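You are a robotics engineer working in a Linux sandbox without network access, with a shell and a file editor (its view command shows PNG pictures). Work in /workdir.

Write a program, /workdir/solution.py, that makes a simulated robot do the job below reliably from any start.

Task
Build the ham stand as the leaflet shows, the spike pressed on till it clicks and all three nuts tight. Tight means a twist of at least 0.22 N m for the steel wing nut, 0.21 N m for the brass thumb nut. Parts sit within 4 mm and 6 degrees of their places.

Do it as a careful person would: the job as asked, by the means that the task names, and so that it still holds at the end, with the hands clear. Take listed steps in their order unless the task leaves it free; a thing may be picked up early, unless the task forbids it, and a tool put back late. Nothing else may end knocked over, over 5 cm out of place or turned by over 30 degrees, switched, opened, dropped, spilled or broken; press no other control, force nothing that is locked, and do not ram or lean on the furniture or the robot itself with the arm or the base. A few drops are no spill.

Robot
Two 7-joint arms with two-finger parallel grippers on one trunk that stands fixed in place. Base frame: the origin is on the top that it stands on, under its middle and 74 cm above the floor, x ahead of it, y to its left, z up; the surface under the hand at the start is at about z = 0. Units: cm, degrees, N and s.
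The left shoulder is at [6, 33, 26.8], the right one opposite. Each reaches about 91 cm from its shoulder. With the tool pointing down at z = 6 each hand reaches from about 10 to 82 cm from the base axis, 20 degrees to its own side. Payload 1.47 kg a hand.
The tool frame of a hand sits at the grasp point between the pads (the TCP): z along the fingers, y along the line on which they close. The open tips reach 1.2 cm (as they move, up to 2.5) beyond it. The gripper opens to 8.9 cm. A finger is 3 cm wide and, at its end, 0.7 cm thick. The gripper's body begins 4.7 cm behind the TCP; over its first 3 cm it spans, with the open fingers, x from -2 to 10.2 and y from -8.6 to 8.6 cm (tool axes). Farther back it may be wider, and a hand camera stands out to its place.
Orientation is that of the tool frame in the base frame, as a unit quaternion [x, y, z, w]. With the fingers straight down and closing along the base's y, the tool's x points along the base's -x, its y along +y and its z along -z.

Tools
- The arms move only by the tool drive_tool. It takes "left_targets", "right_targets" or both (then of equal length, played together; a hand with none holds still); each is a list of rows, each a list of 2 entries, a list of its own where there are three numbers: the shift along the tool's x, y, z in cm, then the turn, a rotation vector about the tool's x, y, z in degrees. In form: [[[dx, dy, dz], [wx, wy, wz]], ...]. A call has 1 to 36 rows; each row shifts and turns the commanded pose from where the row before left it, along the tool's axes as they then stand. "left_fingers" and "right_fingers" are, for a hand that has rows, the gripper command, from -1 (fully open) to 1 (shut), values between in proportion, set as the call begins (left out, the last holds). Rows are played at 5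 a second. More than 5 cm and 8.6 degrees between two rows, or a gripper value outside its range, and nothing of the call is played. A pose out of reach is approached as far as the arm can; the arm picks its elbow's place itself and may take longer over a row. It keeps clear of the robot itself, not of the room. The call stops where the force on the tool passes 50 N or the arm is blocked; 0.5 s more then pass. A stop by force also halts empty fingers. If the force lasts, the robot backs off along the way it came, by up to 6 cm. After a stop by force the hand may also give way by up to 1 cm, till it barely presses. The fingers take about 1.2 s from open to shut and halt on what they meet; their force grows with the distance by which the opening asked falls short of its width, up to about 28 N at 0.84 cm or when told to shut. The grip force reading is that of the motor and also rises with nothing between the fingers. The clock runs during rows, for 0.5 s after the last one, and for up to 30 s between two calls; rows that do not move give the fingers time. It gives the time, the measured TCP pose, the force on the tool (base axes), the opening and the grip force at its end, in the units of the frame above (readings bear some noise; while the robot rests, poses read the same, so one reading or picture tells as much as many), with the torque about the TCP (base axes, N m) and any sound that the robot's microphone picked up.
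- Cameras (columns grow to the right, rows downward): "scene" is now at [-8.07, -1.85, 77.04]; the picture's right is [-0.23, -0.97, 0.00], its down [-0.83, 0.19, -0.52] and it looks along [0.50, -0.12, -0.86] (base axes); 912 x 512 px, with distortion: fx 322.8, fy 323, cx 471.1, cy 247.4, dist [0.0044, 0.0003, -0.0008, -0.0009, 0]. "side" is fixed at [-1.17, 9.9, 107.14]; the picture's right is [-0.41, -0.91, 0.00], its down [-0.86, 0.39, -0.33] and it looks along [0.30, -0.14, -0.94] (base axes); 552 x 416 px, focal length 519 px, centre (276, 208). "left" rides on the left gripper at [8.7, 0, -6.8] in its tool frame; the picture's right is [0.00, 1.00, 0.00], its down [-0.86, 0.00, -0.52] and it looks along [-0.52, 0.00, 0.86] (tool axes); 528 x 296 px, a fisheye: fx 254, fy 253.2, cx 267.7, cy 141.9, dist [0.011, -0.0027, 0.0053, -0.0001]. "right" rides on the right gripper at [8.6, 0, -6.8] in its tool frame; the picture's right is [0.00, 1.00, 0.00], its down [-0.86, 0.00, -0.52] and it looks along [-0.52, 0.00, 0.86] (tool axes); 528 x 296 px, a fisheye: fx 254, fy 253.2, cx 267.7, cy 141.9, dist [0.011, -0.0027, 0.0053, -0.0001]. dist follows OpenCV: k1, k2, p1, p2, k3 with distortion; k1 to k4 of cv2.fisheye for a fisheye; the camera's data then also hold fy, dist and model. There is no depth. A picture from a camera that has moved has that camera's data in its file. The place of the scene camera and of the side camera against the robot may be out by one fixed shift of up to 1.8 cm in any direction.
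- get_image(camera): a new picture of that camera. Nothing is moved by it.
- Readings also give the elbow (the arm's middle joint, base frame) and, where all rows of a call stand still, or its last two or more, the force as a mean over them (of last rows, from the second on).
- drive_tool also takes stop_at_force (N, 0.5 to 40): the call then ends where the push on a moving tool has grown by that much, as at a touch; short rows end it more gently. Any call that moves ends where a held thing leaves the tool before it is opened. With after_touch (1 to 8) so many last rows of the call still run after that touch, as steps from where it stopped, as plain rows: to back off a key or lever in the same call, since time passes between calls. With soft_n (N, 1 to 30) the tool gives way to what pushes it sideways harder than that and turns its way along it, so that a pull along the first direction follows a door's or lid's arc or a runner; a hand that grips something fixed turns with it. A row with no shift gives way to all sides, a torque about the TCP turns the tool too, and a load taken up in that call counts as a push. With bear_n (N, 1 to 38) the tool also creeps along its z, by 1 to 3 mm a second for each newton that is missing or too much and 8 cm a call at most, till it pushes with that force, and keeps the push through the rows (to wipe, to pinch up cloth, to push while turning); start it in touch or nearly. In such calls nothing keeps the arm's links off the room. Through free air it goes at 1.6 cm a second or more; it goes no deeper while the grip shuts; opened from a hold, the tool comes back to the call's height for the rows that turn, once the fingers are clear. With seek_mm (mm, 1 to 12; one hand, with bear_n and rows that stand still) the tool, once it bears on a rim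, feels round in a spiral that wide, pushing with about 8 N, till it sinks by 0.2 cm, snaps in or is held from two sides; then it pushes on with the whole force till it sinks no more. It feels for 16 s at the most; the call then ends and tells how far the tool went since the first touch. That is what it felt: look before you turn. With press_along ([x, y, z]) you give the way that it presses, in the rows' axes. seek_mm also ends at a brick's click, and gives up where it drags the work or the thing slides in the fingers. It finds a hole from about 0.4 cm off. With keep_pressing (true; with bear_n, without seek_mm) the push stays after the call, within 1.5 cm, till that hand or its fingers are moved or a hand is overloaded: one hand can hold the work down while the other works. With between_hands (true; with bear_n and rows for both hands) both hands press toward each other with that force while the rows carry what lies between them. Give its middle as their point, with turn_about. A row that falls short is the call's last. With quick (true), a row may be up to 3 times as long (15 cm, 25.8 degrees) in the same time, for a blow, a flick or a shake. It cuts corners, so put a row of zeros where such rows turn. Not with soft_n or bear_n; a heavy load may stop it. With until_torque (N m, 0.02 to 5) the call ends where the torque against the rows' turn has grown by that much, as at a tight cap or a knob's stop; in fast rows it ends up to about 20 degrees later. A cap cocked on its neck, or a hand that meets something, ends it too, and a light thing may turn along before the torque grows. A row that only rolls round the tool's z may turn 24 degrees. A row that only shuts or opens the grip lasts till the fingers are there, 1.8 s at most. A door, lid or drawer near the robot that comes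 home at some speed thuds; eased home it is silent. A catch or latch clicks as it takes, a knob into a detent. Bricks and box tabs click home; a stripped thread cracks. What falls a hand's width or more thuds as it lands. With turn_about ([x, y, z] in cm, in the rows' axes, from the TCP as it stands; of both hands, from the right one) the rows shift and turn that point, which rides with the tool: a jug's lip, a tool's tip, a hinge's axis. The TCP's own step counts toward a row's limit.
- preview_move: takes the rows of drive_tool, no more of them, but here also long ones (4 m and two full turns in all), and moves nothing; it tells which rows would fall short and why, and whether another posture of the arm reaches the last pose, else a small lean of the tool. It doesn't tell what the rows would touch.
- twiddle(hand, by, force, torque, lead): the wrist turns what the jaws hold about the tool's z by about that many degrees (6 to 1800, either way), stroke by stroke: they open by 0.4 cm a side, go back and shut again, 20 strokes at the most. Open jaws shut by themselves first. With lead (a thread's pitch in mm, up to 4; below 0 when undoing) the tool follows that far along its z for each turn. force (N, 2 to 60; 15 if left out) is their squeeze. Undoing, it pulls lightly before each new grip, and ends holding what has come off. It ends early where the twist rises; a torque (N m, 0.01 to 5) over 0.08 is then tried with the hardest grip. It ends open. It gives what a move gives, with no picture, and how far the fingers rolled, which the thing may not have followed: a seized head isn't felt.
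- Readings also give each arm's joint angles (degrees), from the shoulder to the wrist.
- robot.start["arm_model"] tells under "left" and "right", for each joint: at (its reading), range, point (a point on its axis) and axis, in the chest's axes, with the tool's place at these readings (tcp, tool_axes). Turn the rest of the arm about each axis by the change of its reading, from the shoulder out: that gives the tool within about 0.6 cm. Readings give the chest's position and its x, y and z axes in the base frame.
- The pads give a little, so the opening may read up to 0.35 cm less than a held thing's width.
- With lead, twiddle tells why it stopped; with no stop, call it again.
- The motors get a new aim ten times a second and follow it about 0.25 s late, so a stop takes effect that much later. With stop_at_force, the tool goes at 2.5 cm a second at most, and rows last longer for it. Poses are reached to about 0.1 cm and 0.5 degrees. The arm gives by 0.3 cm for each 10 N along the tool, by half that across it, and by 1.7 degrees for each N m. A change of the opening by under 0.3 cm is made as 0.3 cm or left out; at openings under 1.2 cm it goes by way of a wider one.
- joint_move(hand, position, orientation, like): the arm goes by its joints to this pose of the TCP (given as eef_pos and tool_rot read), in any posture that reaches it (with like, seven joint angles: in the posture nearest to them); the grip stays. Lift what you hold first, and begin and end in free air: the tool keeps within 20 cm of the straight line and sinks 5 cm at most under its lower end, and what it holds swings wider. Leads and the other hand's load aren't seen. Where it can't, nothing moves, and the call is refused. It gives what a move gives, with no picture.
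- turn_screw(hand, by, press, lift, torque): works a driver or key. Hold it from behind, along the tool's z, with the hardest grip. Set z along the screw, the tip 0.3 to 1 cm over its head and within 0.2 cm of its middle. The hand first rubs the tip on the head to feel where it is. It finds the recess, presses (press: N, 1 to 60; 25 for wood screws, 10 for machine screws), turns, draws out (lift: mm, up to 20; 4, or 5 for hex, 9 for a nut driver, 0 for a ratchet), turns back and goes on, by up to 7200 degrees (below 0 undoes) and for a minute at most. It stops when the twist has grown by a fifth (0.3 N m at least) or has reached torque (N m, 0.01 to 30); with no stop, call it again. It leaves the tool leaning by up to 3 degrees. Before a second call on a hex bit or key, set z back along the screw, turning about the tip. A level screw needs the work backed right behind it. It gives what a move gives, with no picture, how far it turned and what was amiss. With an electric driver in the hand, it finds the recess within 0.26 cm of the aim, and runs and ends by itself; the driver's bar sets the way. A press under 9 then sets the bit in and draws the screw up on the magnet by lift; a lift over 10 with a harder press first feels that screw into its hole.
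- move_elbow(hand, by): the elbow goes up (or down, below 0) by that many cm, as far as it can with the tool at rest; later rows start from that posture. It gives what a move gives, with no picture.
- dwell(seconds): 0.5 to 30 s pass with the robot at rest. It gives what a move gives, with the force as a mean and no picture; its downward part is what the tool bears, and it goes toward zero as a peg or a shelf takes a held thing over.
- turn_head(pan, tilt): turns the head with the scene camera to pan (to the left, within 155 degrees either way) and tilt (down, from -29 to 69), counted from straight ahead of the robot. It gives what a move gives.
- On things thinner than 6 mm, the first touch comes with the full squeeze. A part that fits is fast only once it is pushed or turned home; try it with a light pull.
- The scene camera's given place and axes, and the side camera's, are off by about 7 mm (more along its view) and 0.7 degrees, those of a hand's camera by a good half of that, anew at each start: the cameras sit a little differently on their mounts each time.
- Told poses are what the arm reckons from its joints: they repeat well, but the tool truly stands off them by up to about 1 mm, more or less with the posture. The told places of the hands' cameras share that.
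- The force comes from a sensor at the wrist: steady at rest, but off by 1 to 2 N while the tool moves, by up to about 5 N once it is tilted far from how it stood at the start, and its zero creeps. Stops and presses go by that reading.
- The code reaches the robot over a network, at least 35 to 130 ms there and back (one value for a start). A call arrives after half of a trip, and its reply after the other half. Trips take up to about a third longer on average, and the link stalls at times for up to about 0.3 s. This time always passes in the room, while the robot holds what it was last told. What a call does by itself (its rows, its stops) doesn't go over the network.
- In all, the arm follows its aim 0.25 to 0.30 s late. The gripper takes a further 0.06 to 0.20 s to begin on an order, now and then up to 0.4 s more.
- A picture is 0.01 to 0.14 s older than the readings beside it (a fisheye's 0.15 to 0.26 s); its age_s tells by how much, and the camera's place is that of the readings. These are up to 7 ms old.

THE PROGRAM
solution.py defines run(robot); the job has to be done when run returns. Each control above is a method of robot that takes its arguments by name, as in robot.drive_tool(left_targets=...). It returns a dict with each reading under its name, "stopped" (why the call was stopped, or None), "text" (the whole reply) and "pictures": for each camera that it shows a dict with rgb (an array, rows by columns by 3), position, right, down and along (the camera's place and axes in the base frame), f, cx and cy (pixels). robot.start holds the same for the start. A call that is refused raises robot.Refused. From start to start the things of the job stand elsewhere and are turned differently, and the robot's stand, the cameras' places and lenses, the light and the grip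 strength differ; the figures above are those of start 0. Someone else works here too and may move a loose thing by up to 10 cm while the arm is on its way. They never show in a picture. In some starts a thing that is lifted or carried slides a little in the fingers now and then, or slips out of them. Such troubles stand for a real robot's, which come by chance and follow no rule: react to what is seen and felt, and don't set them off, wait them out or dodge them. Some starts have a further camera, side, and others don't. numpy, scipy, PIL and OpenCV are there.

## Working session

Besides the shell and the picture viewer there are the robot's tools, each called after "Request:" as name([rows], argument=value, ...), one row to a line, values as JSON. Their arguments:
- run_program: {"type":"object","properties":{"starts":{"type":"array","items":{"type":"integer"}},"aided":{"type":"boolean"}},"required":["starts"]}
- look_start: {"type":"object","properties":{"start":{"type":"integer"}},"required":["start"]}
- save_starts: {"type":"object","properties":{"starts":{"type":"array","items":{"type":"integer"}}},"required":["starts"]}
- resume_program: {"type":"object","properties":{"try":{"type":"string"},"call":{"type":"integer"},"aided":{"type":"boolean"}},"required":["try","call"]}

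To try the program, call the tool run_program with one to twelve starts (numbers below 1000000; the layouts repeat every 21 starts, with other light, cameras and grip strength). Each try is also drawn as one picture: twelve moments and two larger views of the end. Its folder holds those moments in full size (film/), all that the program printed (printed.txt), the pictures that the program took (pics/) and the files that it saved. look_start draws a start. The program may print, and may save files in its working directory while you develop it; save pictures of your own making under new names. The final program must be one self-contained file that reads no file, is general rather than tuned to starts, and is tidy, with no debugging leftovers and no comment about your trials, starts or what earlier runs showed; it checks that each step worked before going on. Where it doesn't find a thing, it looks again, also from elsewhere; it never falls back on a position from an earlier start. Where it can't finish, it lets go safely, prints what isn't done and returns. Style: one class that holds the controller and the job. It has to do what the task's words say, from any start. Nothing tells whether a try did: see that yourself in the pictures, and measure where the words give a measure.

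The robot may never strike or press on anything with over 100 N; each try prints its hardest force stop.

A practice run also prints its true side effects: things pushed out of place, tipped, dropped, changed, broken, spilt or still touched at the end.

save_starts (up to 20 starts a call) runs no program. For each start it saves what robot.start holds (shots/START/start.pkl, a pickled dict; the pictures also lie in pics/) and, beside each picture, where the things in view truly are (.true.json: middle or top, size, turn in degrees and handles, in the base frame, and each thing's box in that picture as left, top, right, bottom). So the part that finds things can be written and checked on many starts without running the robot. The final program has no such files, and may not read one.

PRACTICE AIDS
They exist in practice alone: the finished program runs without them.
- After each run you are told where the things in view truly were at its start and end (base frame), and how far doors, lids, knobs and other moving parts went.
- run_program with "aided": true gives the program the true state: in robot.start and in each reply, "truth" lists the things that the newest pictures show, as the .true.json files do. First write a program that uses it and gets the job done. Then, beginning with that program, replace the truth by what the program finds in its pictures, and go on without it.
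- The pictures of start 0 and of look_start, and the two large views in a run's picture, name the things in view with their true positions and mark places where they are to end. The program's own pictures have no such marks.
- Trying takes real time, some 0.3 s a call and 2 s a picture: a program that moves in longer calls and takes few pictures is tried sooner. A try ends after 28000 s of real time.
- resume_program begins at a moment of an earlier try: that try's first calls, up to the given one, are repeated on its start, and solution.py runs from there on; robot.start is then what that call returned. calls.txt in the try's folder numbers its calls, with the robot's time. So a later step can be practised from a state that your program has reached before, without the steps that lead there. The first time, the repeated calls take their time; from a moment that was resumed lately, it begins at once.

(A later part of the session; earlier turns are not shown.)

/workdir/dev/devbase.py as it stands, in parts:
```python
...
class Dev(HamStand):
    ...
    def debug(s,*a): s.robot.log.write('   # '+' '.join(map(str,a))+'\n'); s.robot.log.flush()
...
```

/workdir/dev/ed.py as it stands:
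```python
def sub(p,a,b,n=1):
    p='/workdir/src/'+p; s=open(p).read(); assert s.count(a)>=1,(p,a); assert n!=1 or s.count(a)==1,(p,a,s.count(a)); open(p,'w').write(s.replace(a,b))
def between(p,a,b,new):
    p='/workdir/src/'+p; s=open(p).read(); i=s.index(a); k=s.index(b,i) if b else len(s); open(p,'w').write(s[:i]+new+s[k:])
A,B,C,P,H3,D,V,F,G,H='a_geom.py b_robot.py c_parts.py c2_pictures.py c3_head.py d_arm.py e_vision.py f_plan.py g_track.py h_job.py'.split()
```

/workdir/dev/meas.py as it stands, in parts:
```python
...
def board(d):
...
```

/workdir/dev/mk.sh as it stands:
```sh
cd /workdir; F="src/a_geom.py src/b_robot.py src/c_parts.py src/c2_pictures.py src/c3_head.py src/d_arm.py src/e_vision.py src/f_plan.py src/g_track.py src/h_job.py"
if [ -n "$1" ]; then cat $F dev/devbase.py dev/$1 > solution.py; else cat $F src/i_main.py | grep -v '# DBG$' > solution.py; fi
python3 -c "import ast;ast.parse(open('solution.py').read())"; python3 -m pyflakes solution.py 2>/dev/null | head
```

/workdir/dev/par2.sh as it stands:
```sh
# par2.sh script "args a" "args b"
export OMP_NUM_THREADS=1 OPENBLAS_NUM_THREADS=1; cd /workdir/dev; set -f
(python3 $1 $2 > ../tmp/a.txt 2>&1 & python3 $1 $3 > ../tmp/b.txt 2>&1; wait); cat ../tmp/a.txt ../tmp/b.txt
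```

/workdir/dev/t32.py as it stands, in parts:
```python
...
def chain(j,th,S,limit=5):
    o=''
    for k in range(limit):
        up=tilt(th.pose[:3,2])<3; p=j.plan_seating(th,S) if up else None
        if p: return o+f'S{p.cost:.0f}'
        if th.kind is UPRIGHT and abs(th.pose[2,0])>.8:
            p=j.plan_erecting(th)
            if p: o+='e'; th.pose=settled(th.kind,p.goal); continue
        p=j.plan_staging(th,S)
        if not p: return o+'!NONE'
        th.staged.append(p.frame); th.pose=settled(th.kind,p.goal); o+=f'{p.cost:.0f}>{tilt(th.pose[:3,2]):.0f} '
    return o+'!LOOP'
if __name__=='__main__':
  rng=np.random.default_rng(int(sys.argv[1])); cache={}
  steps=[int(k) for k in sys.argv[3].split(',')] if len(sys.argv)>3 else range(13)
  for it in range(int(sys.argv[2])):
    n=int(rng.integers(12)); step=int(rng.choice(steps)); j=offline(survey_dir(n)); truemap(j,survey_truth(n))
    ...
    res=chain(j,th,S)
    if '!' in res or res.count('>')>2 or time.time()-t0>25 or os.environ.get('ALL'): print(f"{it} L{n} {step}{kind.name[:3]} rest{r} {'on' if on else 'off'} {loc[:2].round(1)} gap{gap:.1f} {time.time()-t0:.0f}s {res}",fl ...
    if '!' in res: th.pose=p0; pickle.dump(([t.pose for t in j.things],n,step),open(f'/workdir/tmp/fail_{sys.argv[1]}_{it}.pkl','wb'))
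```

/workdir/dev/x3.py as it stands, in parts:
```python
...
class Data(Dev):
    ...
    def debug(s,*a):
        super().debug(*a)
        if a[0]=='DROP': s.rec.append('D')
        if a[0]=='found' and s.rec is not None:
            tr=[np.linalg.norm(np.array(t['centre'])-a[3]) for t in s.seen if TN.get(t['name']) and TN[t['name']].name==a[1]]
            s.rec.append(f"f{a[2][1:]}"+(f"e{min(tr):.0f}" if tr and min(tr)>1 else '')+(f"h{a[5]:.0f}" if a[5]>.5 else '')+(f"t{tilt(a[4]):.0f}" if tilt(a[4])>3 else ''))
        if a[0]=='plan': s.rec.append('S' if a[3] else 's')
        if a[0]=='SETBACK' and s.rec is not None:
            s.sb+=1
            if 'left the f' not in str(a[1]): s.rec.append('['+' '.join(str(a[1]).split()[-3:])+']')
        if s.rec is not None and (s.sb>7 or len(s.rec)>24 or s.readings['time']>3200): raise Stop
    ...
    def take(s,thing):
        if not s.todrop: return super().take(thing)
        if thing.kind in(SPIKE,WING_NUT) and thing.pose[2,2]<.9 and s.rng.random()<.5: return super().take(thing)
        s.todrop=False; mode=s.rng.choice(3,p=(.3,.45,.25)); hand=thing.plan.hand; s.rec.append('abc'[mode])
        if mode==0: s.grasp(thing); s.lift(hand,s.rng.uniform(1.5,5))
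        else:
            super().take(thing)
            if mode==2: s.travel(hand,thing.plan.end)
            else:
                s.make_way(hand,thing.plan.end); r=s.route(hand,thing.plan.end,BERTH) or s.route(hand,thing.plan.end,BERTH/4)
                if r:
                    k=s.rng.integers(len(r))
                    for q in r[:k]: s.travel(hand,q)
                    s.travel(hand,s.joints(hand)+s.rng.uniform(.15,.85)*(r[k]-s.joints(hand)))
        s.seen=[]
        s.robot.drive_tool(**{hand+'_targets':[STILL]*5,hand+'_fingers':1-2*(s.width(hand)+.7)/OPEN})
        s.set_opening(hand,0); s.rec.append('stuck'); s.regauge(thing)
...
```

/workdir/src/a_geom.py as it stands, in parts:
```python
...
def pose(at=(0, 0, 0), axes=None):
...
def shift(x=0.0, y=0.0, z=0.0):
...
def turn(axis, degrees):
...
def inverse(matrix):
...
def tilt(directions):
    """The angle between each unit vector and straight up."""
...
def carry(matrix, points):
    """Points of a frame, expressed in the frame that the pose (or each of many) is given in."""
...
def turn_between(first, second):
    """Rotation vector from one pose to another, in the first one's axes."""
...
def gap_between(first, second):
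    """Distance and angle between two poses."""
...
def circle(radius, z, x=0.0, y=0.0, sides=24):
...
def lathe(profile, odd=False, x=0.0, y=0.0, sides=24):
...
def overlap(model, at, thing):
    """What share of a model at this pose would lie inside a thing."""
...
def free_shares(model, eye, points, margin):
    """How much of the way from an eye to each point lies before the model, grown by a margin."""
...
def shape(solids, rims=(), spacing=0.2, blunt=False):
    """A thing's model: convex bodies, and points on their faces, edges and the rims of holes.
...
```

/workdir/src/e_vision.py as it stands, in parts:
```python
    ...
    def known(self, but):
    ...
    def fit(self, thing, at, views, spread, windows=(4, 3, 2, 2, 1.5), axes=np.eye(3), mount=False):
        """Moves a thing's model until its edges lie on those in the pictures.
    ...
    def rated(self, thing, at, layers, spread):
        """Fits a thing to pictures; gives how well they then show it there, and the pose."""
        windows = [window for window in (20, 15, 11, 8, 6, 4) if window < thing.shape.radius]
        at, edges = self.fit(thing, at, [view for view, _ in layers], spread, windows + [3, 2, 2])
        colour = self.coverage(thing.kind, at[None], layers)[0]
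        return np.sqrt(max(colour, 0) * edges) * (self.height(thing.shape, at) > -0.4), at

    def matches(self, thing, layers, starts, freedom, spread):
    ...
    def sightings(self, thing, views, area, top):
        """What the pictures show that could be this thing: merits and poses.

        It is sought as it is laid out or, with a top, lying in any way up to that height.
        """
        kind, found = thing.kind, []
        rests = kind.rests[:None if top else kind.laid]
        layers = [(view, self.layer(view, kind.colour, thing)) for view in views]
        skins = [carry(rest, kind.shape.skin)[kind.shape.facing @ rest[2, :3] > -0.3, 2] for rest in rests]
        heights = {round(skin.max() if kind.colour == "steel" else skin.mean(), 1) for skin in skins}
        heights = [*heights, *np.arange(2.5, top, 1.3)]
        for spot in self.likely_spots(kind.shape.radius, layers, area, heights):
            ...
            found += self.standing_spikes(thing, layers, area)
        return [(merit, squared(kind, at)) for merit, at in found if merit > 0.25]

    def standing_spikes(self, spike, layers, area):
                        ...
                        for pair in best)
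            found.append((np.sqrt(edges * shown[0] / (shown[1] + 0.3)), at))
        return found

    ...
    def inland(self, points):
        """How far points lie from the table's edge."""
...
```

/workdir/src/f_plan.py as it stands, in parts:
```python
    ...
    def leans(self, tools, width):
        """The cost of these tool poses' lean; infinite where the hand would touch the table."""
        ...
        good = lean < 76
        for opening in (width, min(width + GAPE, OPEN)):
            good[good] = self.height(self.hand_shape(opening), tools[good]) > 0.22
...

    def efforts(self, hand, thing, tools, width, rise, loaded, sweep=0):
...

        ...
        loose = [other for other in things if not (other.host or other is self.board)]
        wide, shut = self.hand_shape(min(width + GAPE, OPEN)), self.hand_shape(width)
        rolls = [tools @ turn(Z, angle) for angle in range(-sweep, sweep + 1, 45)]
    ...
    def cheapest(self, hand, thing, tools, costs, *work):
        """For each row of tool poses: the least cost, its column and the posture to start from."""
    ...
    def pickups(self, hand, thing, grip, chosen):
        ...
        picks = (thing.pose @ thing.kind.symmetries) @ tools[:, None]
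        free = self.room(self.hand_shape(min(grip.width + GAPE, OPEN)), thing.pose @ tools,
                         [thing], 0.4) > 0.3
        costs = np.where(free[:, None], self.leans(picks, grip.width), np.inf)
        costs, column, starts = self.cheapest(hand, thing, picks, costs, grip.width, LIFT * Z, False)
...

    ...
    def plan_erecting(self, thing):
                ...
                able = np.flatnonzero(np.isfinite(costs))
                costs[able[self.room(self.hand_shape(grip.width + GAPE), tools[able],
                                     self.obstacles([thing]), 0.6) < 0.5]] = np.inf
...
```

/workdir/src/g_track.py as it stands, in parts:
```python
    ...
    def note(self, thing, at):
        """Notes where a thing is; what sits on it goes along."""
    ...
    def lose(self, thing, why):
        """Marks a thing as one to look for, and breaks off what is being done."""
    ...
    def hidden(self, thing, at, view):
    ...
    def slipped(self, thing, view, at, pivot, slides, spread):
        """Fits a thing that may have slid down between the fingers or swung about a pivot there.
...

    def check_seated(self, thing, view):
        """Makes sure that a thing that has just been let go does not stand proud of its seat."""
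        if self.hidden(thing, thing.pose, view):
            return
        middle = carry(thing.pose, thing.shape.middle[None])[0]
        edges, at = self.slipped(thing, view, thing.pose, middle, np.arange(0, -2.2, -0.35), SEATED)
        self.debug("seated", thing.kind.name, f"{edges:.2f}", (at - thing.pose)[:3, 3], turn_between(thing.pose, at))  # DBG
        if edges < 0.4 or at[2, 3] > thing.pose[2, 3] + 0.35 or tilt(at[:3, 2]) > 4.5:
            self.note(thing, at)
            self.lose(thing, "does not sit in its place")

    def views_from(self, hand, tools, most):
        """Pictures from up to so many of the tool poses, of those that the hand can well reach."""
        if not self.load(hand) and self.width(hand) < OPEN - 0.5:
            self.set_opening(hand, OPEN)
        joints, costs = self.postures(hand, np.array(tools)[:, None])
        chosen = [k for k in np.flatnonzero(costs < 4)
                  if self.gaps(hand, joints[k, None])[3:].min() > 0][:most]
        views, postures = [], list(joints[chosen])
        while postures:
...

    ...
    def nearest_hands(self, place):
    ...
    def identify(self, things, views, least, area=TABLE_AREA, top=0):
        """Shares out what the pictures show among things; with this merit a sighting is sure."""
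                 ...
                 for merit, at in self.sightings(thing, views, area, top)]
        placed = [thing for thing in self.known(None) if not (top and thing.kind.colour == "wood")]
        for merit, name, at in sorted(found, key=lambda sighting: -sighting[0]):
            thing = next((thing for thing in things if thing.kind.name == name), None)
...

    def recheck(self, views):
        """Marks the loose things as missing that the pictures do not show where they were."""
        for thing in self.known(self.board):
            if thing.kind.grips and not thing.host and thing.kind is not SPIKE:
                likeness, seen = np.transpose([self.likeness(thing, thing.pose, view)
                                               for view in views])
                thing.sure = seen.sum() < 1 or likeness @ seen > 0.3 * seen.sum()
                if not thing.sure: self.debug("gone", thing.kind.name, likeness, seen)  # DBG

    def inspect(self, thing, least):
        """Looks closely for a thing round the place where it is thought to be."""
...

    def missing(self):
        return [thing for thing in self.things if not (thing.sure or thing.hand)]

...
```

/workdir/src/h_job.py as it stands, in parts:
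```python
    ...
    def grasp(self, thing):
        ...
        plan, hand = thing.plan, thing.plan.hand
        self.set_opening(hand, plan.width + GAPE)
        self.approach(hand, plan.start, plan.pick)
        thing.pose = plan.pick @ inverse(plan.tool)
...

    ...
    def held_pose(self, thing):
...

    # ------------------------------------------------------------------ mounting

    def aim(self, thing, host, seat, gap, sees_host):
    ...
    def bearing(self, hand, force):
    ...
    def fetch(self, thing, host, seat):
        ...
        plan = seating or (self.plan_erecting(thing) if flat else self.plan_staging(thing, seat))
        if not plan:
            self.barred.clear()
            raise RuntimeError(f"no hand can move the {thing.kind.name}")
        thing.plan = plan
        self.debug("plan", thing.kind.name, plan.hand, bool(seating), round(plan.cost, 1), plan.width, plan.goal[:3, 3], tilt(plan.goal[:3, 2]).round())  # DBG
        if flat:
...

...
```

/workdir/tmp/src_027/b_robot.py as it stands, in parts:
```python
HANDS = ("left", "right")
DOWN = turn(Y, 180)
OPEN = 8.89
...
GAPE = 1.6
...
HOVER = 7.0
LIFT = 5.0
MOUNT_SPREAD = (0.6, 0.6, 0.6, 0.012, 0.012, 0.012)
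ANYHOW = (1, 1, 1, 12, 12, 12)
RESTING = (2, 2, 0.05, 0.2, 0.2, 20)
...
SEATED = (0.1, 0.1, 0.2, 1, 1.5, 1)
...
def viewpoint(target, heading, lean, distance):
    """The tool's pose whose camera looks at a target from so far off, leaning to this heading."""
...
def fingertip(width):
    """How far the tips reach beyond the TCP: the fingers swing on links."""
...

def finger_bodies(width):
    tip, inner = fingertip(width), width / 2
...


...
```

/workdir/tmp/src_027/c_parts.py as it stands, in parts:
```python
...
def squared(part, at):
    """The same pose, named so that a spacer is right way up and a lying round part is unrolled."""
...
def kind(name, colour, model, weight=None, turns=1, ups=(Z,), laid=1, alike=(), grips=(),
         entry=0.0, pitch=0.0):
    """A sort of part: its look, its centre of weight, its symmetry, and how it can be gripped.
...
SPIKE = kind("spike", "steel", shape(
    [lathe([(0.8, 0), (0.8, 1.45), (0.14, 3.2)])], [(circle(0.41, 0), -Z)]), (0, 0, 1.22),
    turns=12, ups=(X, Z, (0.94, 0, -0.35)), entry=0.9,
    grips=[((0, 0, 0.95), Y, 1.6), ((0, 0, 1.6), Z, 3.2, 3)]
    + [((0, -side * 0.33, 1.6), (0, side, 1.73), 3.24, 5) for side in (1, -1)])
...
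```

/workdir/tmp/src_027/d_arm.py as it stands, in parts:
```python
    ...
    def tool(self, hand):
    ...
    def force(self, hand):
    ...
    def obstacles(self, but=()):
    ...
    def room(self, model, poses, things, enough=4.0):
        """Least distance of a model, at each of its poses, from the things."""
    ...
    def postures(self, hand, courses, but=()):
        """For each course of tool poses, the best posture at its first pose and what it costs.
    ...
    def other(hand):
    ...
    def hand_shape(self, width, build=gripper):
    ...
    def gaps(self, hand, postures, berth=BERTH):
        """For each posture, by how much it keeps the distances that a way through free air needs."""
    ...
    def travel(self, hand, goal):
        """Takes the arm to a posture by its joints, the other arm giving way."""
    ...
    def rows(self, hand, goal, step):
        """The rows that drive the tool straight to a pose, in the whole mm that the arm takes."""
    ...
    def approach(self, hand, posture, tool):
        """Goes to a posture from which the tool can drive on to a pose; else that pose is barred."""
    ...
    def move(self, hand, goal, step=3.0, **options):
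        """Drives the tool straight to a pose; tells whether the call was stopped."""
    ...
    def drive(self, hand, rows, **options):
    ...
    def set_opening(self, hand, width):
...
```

```bash
cd /workdir/dev; python3 - <<'E'
from ed import *
sub(V,"found.append((np.sqrt(edges * shown[0] / (shown[1] + 0.3)), at))","found.append((edges * shown[0] / (shown[1] + 0.3), at))")
sub(V,'''        return np.sqrt(max(colour, 0) * edges) * (self.height(thing.shape, at) > -0.4), at
''','''        return np.sqrt(max(colour, 0) * edges), at

    def credit(self, thing, at):
        """How likely a thing is to lie so: not inside anything, and hardly afloat."""
        others = [other for other in self.known(thing) if other.host is not thing]
        height = self.height(thing.shape, at)
        if height < -0.4 or any(overlap(thing.shape, at, other) > 0.15 for other in others):
            return 0
        return 1 if min(height, self.room(thing.shape, at[None], others, 1)[0]) < 0.45 else 0.75
''')
sub(V,'''        return [(merit, squared(kind, at)) for merit, at in found if merit > 0.25]
''','''        found = [(merit * self.credit(thing, at), at) for merit, at in found if merit > 0.25]
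        return [(merit, squared(kind, at)) for merit, at in found if merit > 0.25]
''')
sub(G,'''        placed = [thing for thing in self.known(None) if not (top and thing.kind.colour == "wood")]
''','''        placed = []
''')
between(G,"    def recheck(","    def inspect(",'''    def recheck(self, views):
        """Marks the loose things as missing that close pictures do not show where they were."""
        for thing in self.known(self.board):
            near = [view for view in views if gap_between(view.told, thing.pose)[0] < 55]
            if near and thing.kind.grips and not thing.host and thing.kind is not SPIKE:
                likeness, seen = np.transpose([self.likeness(thing, thing.pose, view) for view in near])
                thing.sure = seen.sum() < 1.5 or (likeness * seen).max() > 0.3
                if not thing.sure: self.debug("gone", thing.kind.name, likeness, seen)  # DBG

''')
between(G,"    def check_seated(","    def views_from(",'''    def check_seated(self, thing, view):
        """Makes sure that a thing that has been let go is in its seat; in doubt, from all round."""
        def sits(edges, at):
            self.debug("seated", thing.kind.name, f"{edges:.2f}", (at - thing.pose)[:3, 3], turn_between(thing.pose, at))  # DBG
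            return edges > 0.4 and at[2, 3] < thing.pose[2, 3] + 0.3 and tilt(at[:3, 2]) < 4.5

        if self.hidden(thing, thing.pose, view):
            return
        middle = carry(thing.pose, thing.shape.middle[None])[0]
        edges, at = self.slipped(thing, view, thing.pose, middle, np.arange(0, -2.2, -0.35), SEATED)
        if not sits(edges, at):
            views = self.close_views(thing) + [view]
            at, edges = max((self.fit(thing, start, views, SEATED) for start in (thing.pose, at)),
                            key=lambda found: found[1])
            if not sits(edges, at):
                self.note(thing, at)
                self.lose(thing, "does not sit in its place")

''')
between(G,"    def inspect(","    def missing(",'''    def close_views(self, thing):
        """Some pictures, from different sides, of the place where a thing is thought to be."""
        place = carry(thing.pose, thing.shape.middle[None])[0]
        distance, views = 23 + 1.3 * thing.shape.radius, []
        first = self.chance.uniform(0, 120)
        tools = [viewpoint(place, first + heading + 60 * k, lean, distance + farther)
                 for k, (lean, farther) in enumerate([(50, 0), (30, 0), (35, 4), (15, 8), (35, 16)])
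                 for heading in (0, 120, 240)]
        for hand in self.nearest_hands(place):
            views += self.views_from(hand, tools, 4 - len(views)) if len(views) < 3 else []
        return views

    def inspect(self, thing, least):
        """Looks closely for a thing round the place where it is thought to be."""
        place, views = carry(thing.pose, thing.shape.middle[None])[0], self.close_views(thing)
        if views:
            self.recheck(views)
            near = [other for other in self.missing() if other.pose is not None
                    and np.linalg.norm((other.pose - thing.pose)[:2, 3]) < 15]
            self.identify(near, views, least, (place[:2] - 16, place[:2] + 16), max(place[2] + 4, 9))

''')
E
bash par2.sh t34.py a b; grep -n "top and" ../src/*.py
```

```text
start16 close 7s 0.75 d0.1 t0 h-0.0
start16 far 11s 0.61 d77.9 t90 h0.1 | 0.56 d77.3 t110 h0.0 | 0.52 d78.5 t110 h0.1 | 0.40 d77.1 t114 h0.5
start16 far 7s 0.67 d77.6 t90 h0.0 | 0.60 d78.2 t90 h0.0 | 0.59 d77.1 t110 h0.0 | 0.51 d0.1 t0 h-0.1
start20 close 8s 0.71 d0.1 t90 h-0.1 | 0.56 d0.4 t123 h-0.3 | 0.53 d1.2 t110 h0.0 | 0.53 d1.3 t0 h-0.1
start18 close 7s 0.79 d0.1 t0 h3.1 | 0.35 d7.1 t0 h-0.0
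start18 far 12s 0.29 d45.8 t141 h2.7 | 0.28 d50.8 t83 h-0.1
../src/e_vision.py:290:        if top and kind is SPIKE:
```

```bash
cd /workdir/dev; python3 - <<'E'
from ed import *
sub(B,'''def finger_bodies(width):''','''def gaping(width):
    """The opening with which the fingers come to grip this width; none if they stay shut."""
    return min(width + GAPE, OPEN) if width else 0


def finger_bodies(width):''')
sub(F,"for opening in (width, min(width + GAPE, OPEN)):","for opening in (width, gaping(width)):")
sub(F,"wide, shut = self.hand_shape(min(width + GAPE, OPEN)), self.hand_shape(width)","wide, shut = self.hand_shape(gaping(width)), self.hand_shape(width)")
sub(F,'''        free = self.room(self.hand_shape(min(grip.width + GAPE, OPEN)), thing.pose @ tools,
                         [thing], 0.4) > 0.3
''','''        free = self.room(self.hand_shape(gaping(grip.width)), thing.pose @ tools, [thing], 0.4) > 0.3
''')
sub(F,"self.hand_shape(grip.width + GAPE), tools[able]","self.hand_shape(gaping(grip.width)), tools[able]")
sub(H,"self.set_opening(hand, plan.width + GAPE)\n        self.approach","self.set_opening(hand, gaping(plan.width))\n        self.approach")
open('/workdir/src/'+F,'a').write('''
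    def plan_dragging(self, thing):
        """The best way to draw a thing into the open, with shut fingertips bearing on its top."""
        weight = carry(thing.pose, np.array([thing.kind.weight]))[0]
        eye, below = carry(inverse(thing.pose), weight + np.outer((30, -1), Z))
        top = weight + Z * (29.8 - 31 * free_shares(thing.shape, eye, below[None], 0.2)[0])
        tools = np.array([[pose(top) @ turn(Z, heading) @ turn(Y, lean) @ DOWN @ turn(Z, roll)
                           @ shift(z=-fingertip(0)) for lean in (0, 15, 30, 45)
                           for heading in range(0, 360, 45 if lean else 360)
                           for roll in range(0, 360, 30)]])
        floor = pose((*weight[:2], self.height(thing.shape, thing.pose)))
        halo = shape([lathe([(thing.shape.radius + 4, z) for z in (0.5, 1.2)], sides=12)])
        ways = circle(DRAG, 0, sides=16)
        crowding = [sum(20 * overlap(halo, pose(way) @ floor, other)
                        + 60 * overlap(thing.shape, pose(way / 2 + Z / 5) @ thing.pose, other)
                        for other in self.obstacles([thing]))
                    - sum(min(np.linalg.norm((weight + way - foot)[:2]), 18)
                          for foot in [0, *(arm.shoulder for arm in self.arms.values())])
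                    - min(self.inland((weight + way)[None])[0], 10) for way in ways]
        best = Record(cost=np.inf)
        for k in np.argsort(crowding)[:5]:
            for hand in HANDS:
                costs, column, starts = self.cheapest(
                    hand, thing, tools, self.leans(tools, 0) + crowding[k], 0, ways[k], False)
                if costs[0] < best.cost:
                    best = Record(cost=costs[0], hand=hand, start=starts[0],
                                  pick=tools[0, column[0]], way=ways[k])
        return best if np.isfinite(best.cost) else None
''')
sub(B,"LIFT = 5.0\n","LIFT = 5.0\nDRAG = 2.5\n")
sub(H,'''    # ------------------------------------------------------------------ mounting
''','''    def drag(self, thing):
        """Draws a thing that lies too close to something else a little way into the open."""
        plan = self.plan_dragging(thing)
        if not plan:
            self.barred.clear()
            self.lose(thing, "is out of every hand's way")
        hand = plan.hand
        self.debug("drag", hand, plan.way, plan.pick[:3, 2:].T)  # DBG
        self.set_opening(hand, 0)
        self.approach(hand, plan.start, plan.pick)
        self.move(hand, plan.pick @ shift(z=0.8), 0.2, stop_at_force=2)
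        self.drive(hand, self.rows(hand, pose(plan.way) @ self.tool(hand), 0.2),
                   **self.bearing(hand, 4))
        self.debug("dragged", self.tool(hand)[:3, 3] - plan.pick[:3, 3], self.force(hand))  # DBG
        self.move(hand, self.tool(hand) @ shift(z=-HOVER), 1.5)
        thing.pose, thing.sure = pose(plan.way / 2) @ thing.pose, False

    # ------------------------------------------------------------------ mounting
''')
sub(H,'''        if not plan:
            self.barred.clear()
            raise RuntimeError(f"no hand can move the {thing.kind.name}")
        thing.plan = plan
''','''        if not (plan or thing.hand):
            return self.drag(thing)
        if not plan:
            self.barred.clear()
            raise RuntimeError(f"the {thing.kind.name} cannot be put down anywhere")
        thing.plan = plan
''')
s=open('t32.py').read()
s=s.replace("        if not p: return o+'!NONE'\n","""        if not p:
            p=j.plan_dragging(th)
            if not p: return o+'!NONE'
            th.pose=pose(p.way*.6)@th.pose; o+=f'd{(p.way@j.board.pose[:3,:3])[:2].round()} '
            if abs(carry(inverse(j.board.pose),th.pose[None,:3,3])[0,1])>7.5 or abs(carry(inverse(j.board.pose),th.pose[None,:3,3])[0,0])>21: th.pose=shift(z=-j.height(th.shape,th.pose))@th.pose
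            continue
""").replace("limit=5","limit=7").replace("res.count('>')>2","res.count('>')>2 or 'd' in res")
open('t32.py','w').write(s)
E
time bash par2.sh t32.py "1 40" "3 30 1,2,8,9,11,12"
```

```text
Still running in the background as job /tmp/bash_jobs.1000/ba33220ff5c4 (pid 10566).
```

```bash
cat /tmp/bash_jobs.1000/ba33220ff5c4/rc; cat /workdir/tmp/a.txt /workdir/tmp/b.txt
```

```text
0
9 L9 11win rest4 on [18.5  3.1] gap0.3 22s d[2. 2.] 10>90 8>0 S2
10 L7 11win rest5 off [ 6.8 24. ] gap1.2 18s d[ 1. -2.] 6>90 8>0 S1
12 L10 12win rest3 off [22.5  0.4] gap0.2 23s d[ 2. -0.] 6>0 S1
14 L0 9spa rest0 on [ 9.5 -3. ] gap0.7 41s d[-2. -2.] S5
17 L0 6bra rest3 on [16.6  2.2] gap0.0 69s d[1. 2.] d[-0.  2.] d[1. 2.] 8>91 4>0 S4
18 L0 6bra rest4 on [18.9 -6.7] gap2.5 26s 11>91 4>0 S4
19 L5 11win rest3 on [13.8 -6. ] gap0.5 75s d[-2. -1.] d[-2. -1.] d[-2. -2.] d[-1. -2.] d[-2. -2.] 6>0 S1
23 L2 6bra rest3 on [18.5 -0.5] gap3.5 15s d[2. 1.] 6>0 S3
28 L9 12win rest2 off [23.7 -4.2] gap1.3 16s d[2. 1.] 9>90 9>0 S1
31 L9 0cra rest1 off [-33.2 -11.2] gap3.4 98s 4>146 14>90 18>0 S0
39 L10 3dri rest1 off [-31.4  10.5] gap4.8 65s 7>85 11>0 S1
3 L7 9spa rest0 on [12.8  6.1] gap0.6 68s d[0. 3.] d[0. 3.] S3
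8 L2 12win rest3 off [20.8 -9.3] gap1.0 21s d[2. 0.] 10>0 S1
12 L1 1spi rest2 off [-31.6  -1.6] gap8.2 14s 7>90 13>0 4>0 S1
14 L11 8spa rest0 off [23.7  0.7] gap0.1 32s d[2. 1.] S4
16 L1 11win rest4 off [ 12.5 -12.6] gap3.2 100s 11>121 4>90 8>0 S1
```

```bash
cd /workdir/dev; python3 - <<'E'
s=open('x3.py').read()
s=s.replace("mode=s.rng.choice(3,p=(.3,.45,.25))","mode=s.rng.choice(4,p=(.2,.35,.25,.2))").replace("'abc'[mode]","'abcd'[mode]")
s=s.replace("            if mode==2: s.travel(hand,thing.plan.end)\n","""            if mode==3:
                T=s.tool(hand); R=thing.shape.radius
                P=[carry(s.board.pose,np.array([[s.rng.uniform(-20,20),s.rng.choice((-1,1))*(7.5+R*s.rng.uniform(.5,.9)),0]]))[0] for _ in range(12)]
                s.move(hand,shift(z=.01)@T); G=[pose(p*(1,1,0)-(s.held_pose(thing)[:3,3]-T[:3,3])*(1,1,0)+Z*(T[2,3]+1),T[:3,:3]) for p in P]
                q,c=s.postures(hand,np.array(G)[:,None]); ok=[k for k in np.flatnonzero(c<6) if s.gaps(hand,q[k,None],1).min()>0]
                if ok: s.travel(hand,q[ok[0]])
            elif mode==2: s.travel(hand,thing.plan.end)
""")
s=s.replace("        if a[0]=='plan':","        if a[0]=='drag': s.rec.append('DRAG')\n        if a[0]=='plan':")
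open('x3.py','w').write(s)
E
cd ..; rm -rf runs/0{0[1-5],0[7-9],1?}_start*/v0*.pkl 2>/dev/null; ls runs | sed 's/_.*//' | uniq | tr '\n' ' '; bash dev/mk.sh x3.py
```

```text
003 004 005 006 007 008 009 010 011 012 013 014 015 016 017 018 019 020 021 022 023 024 025 026 027 
```

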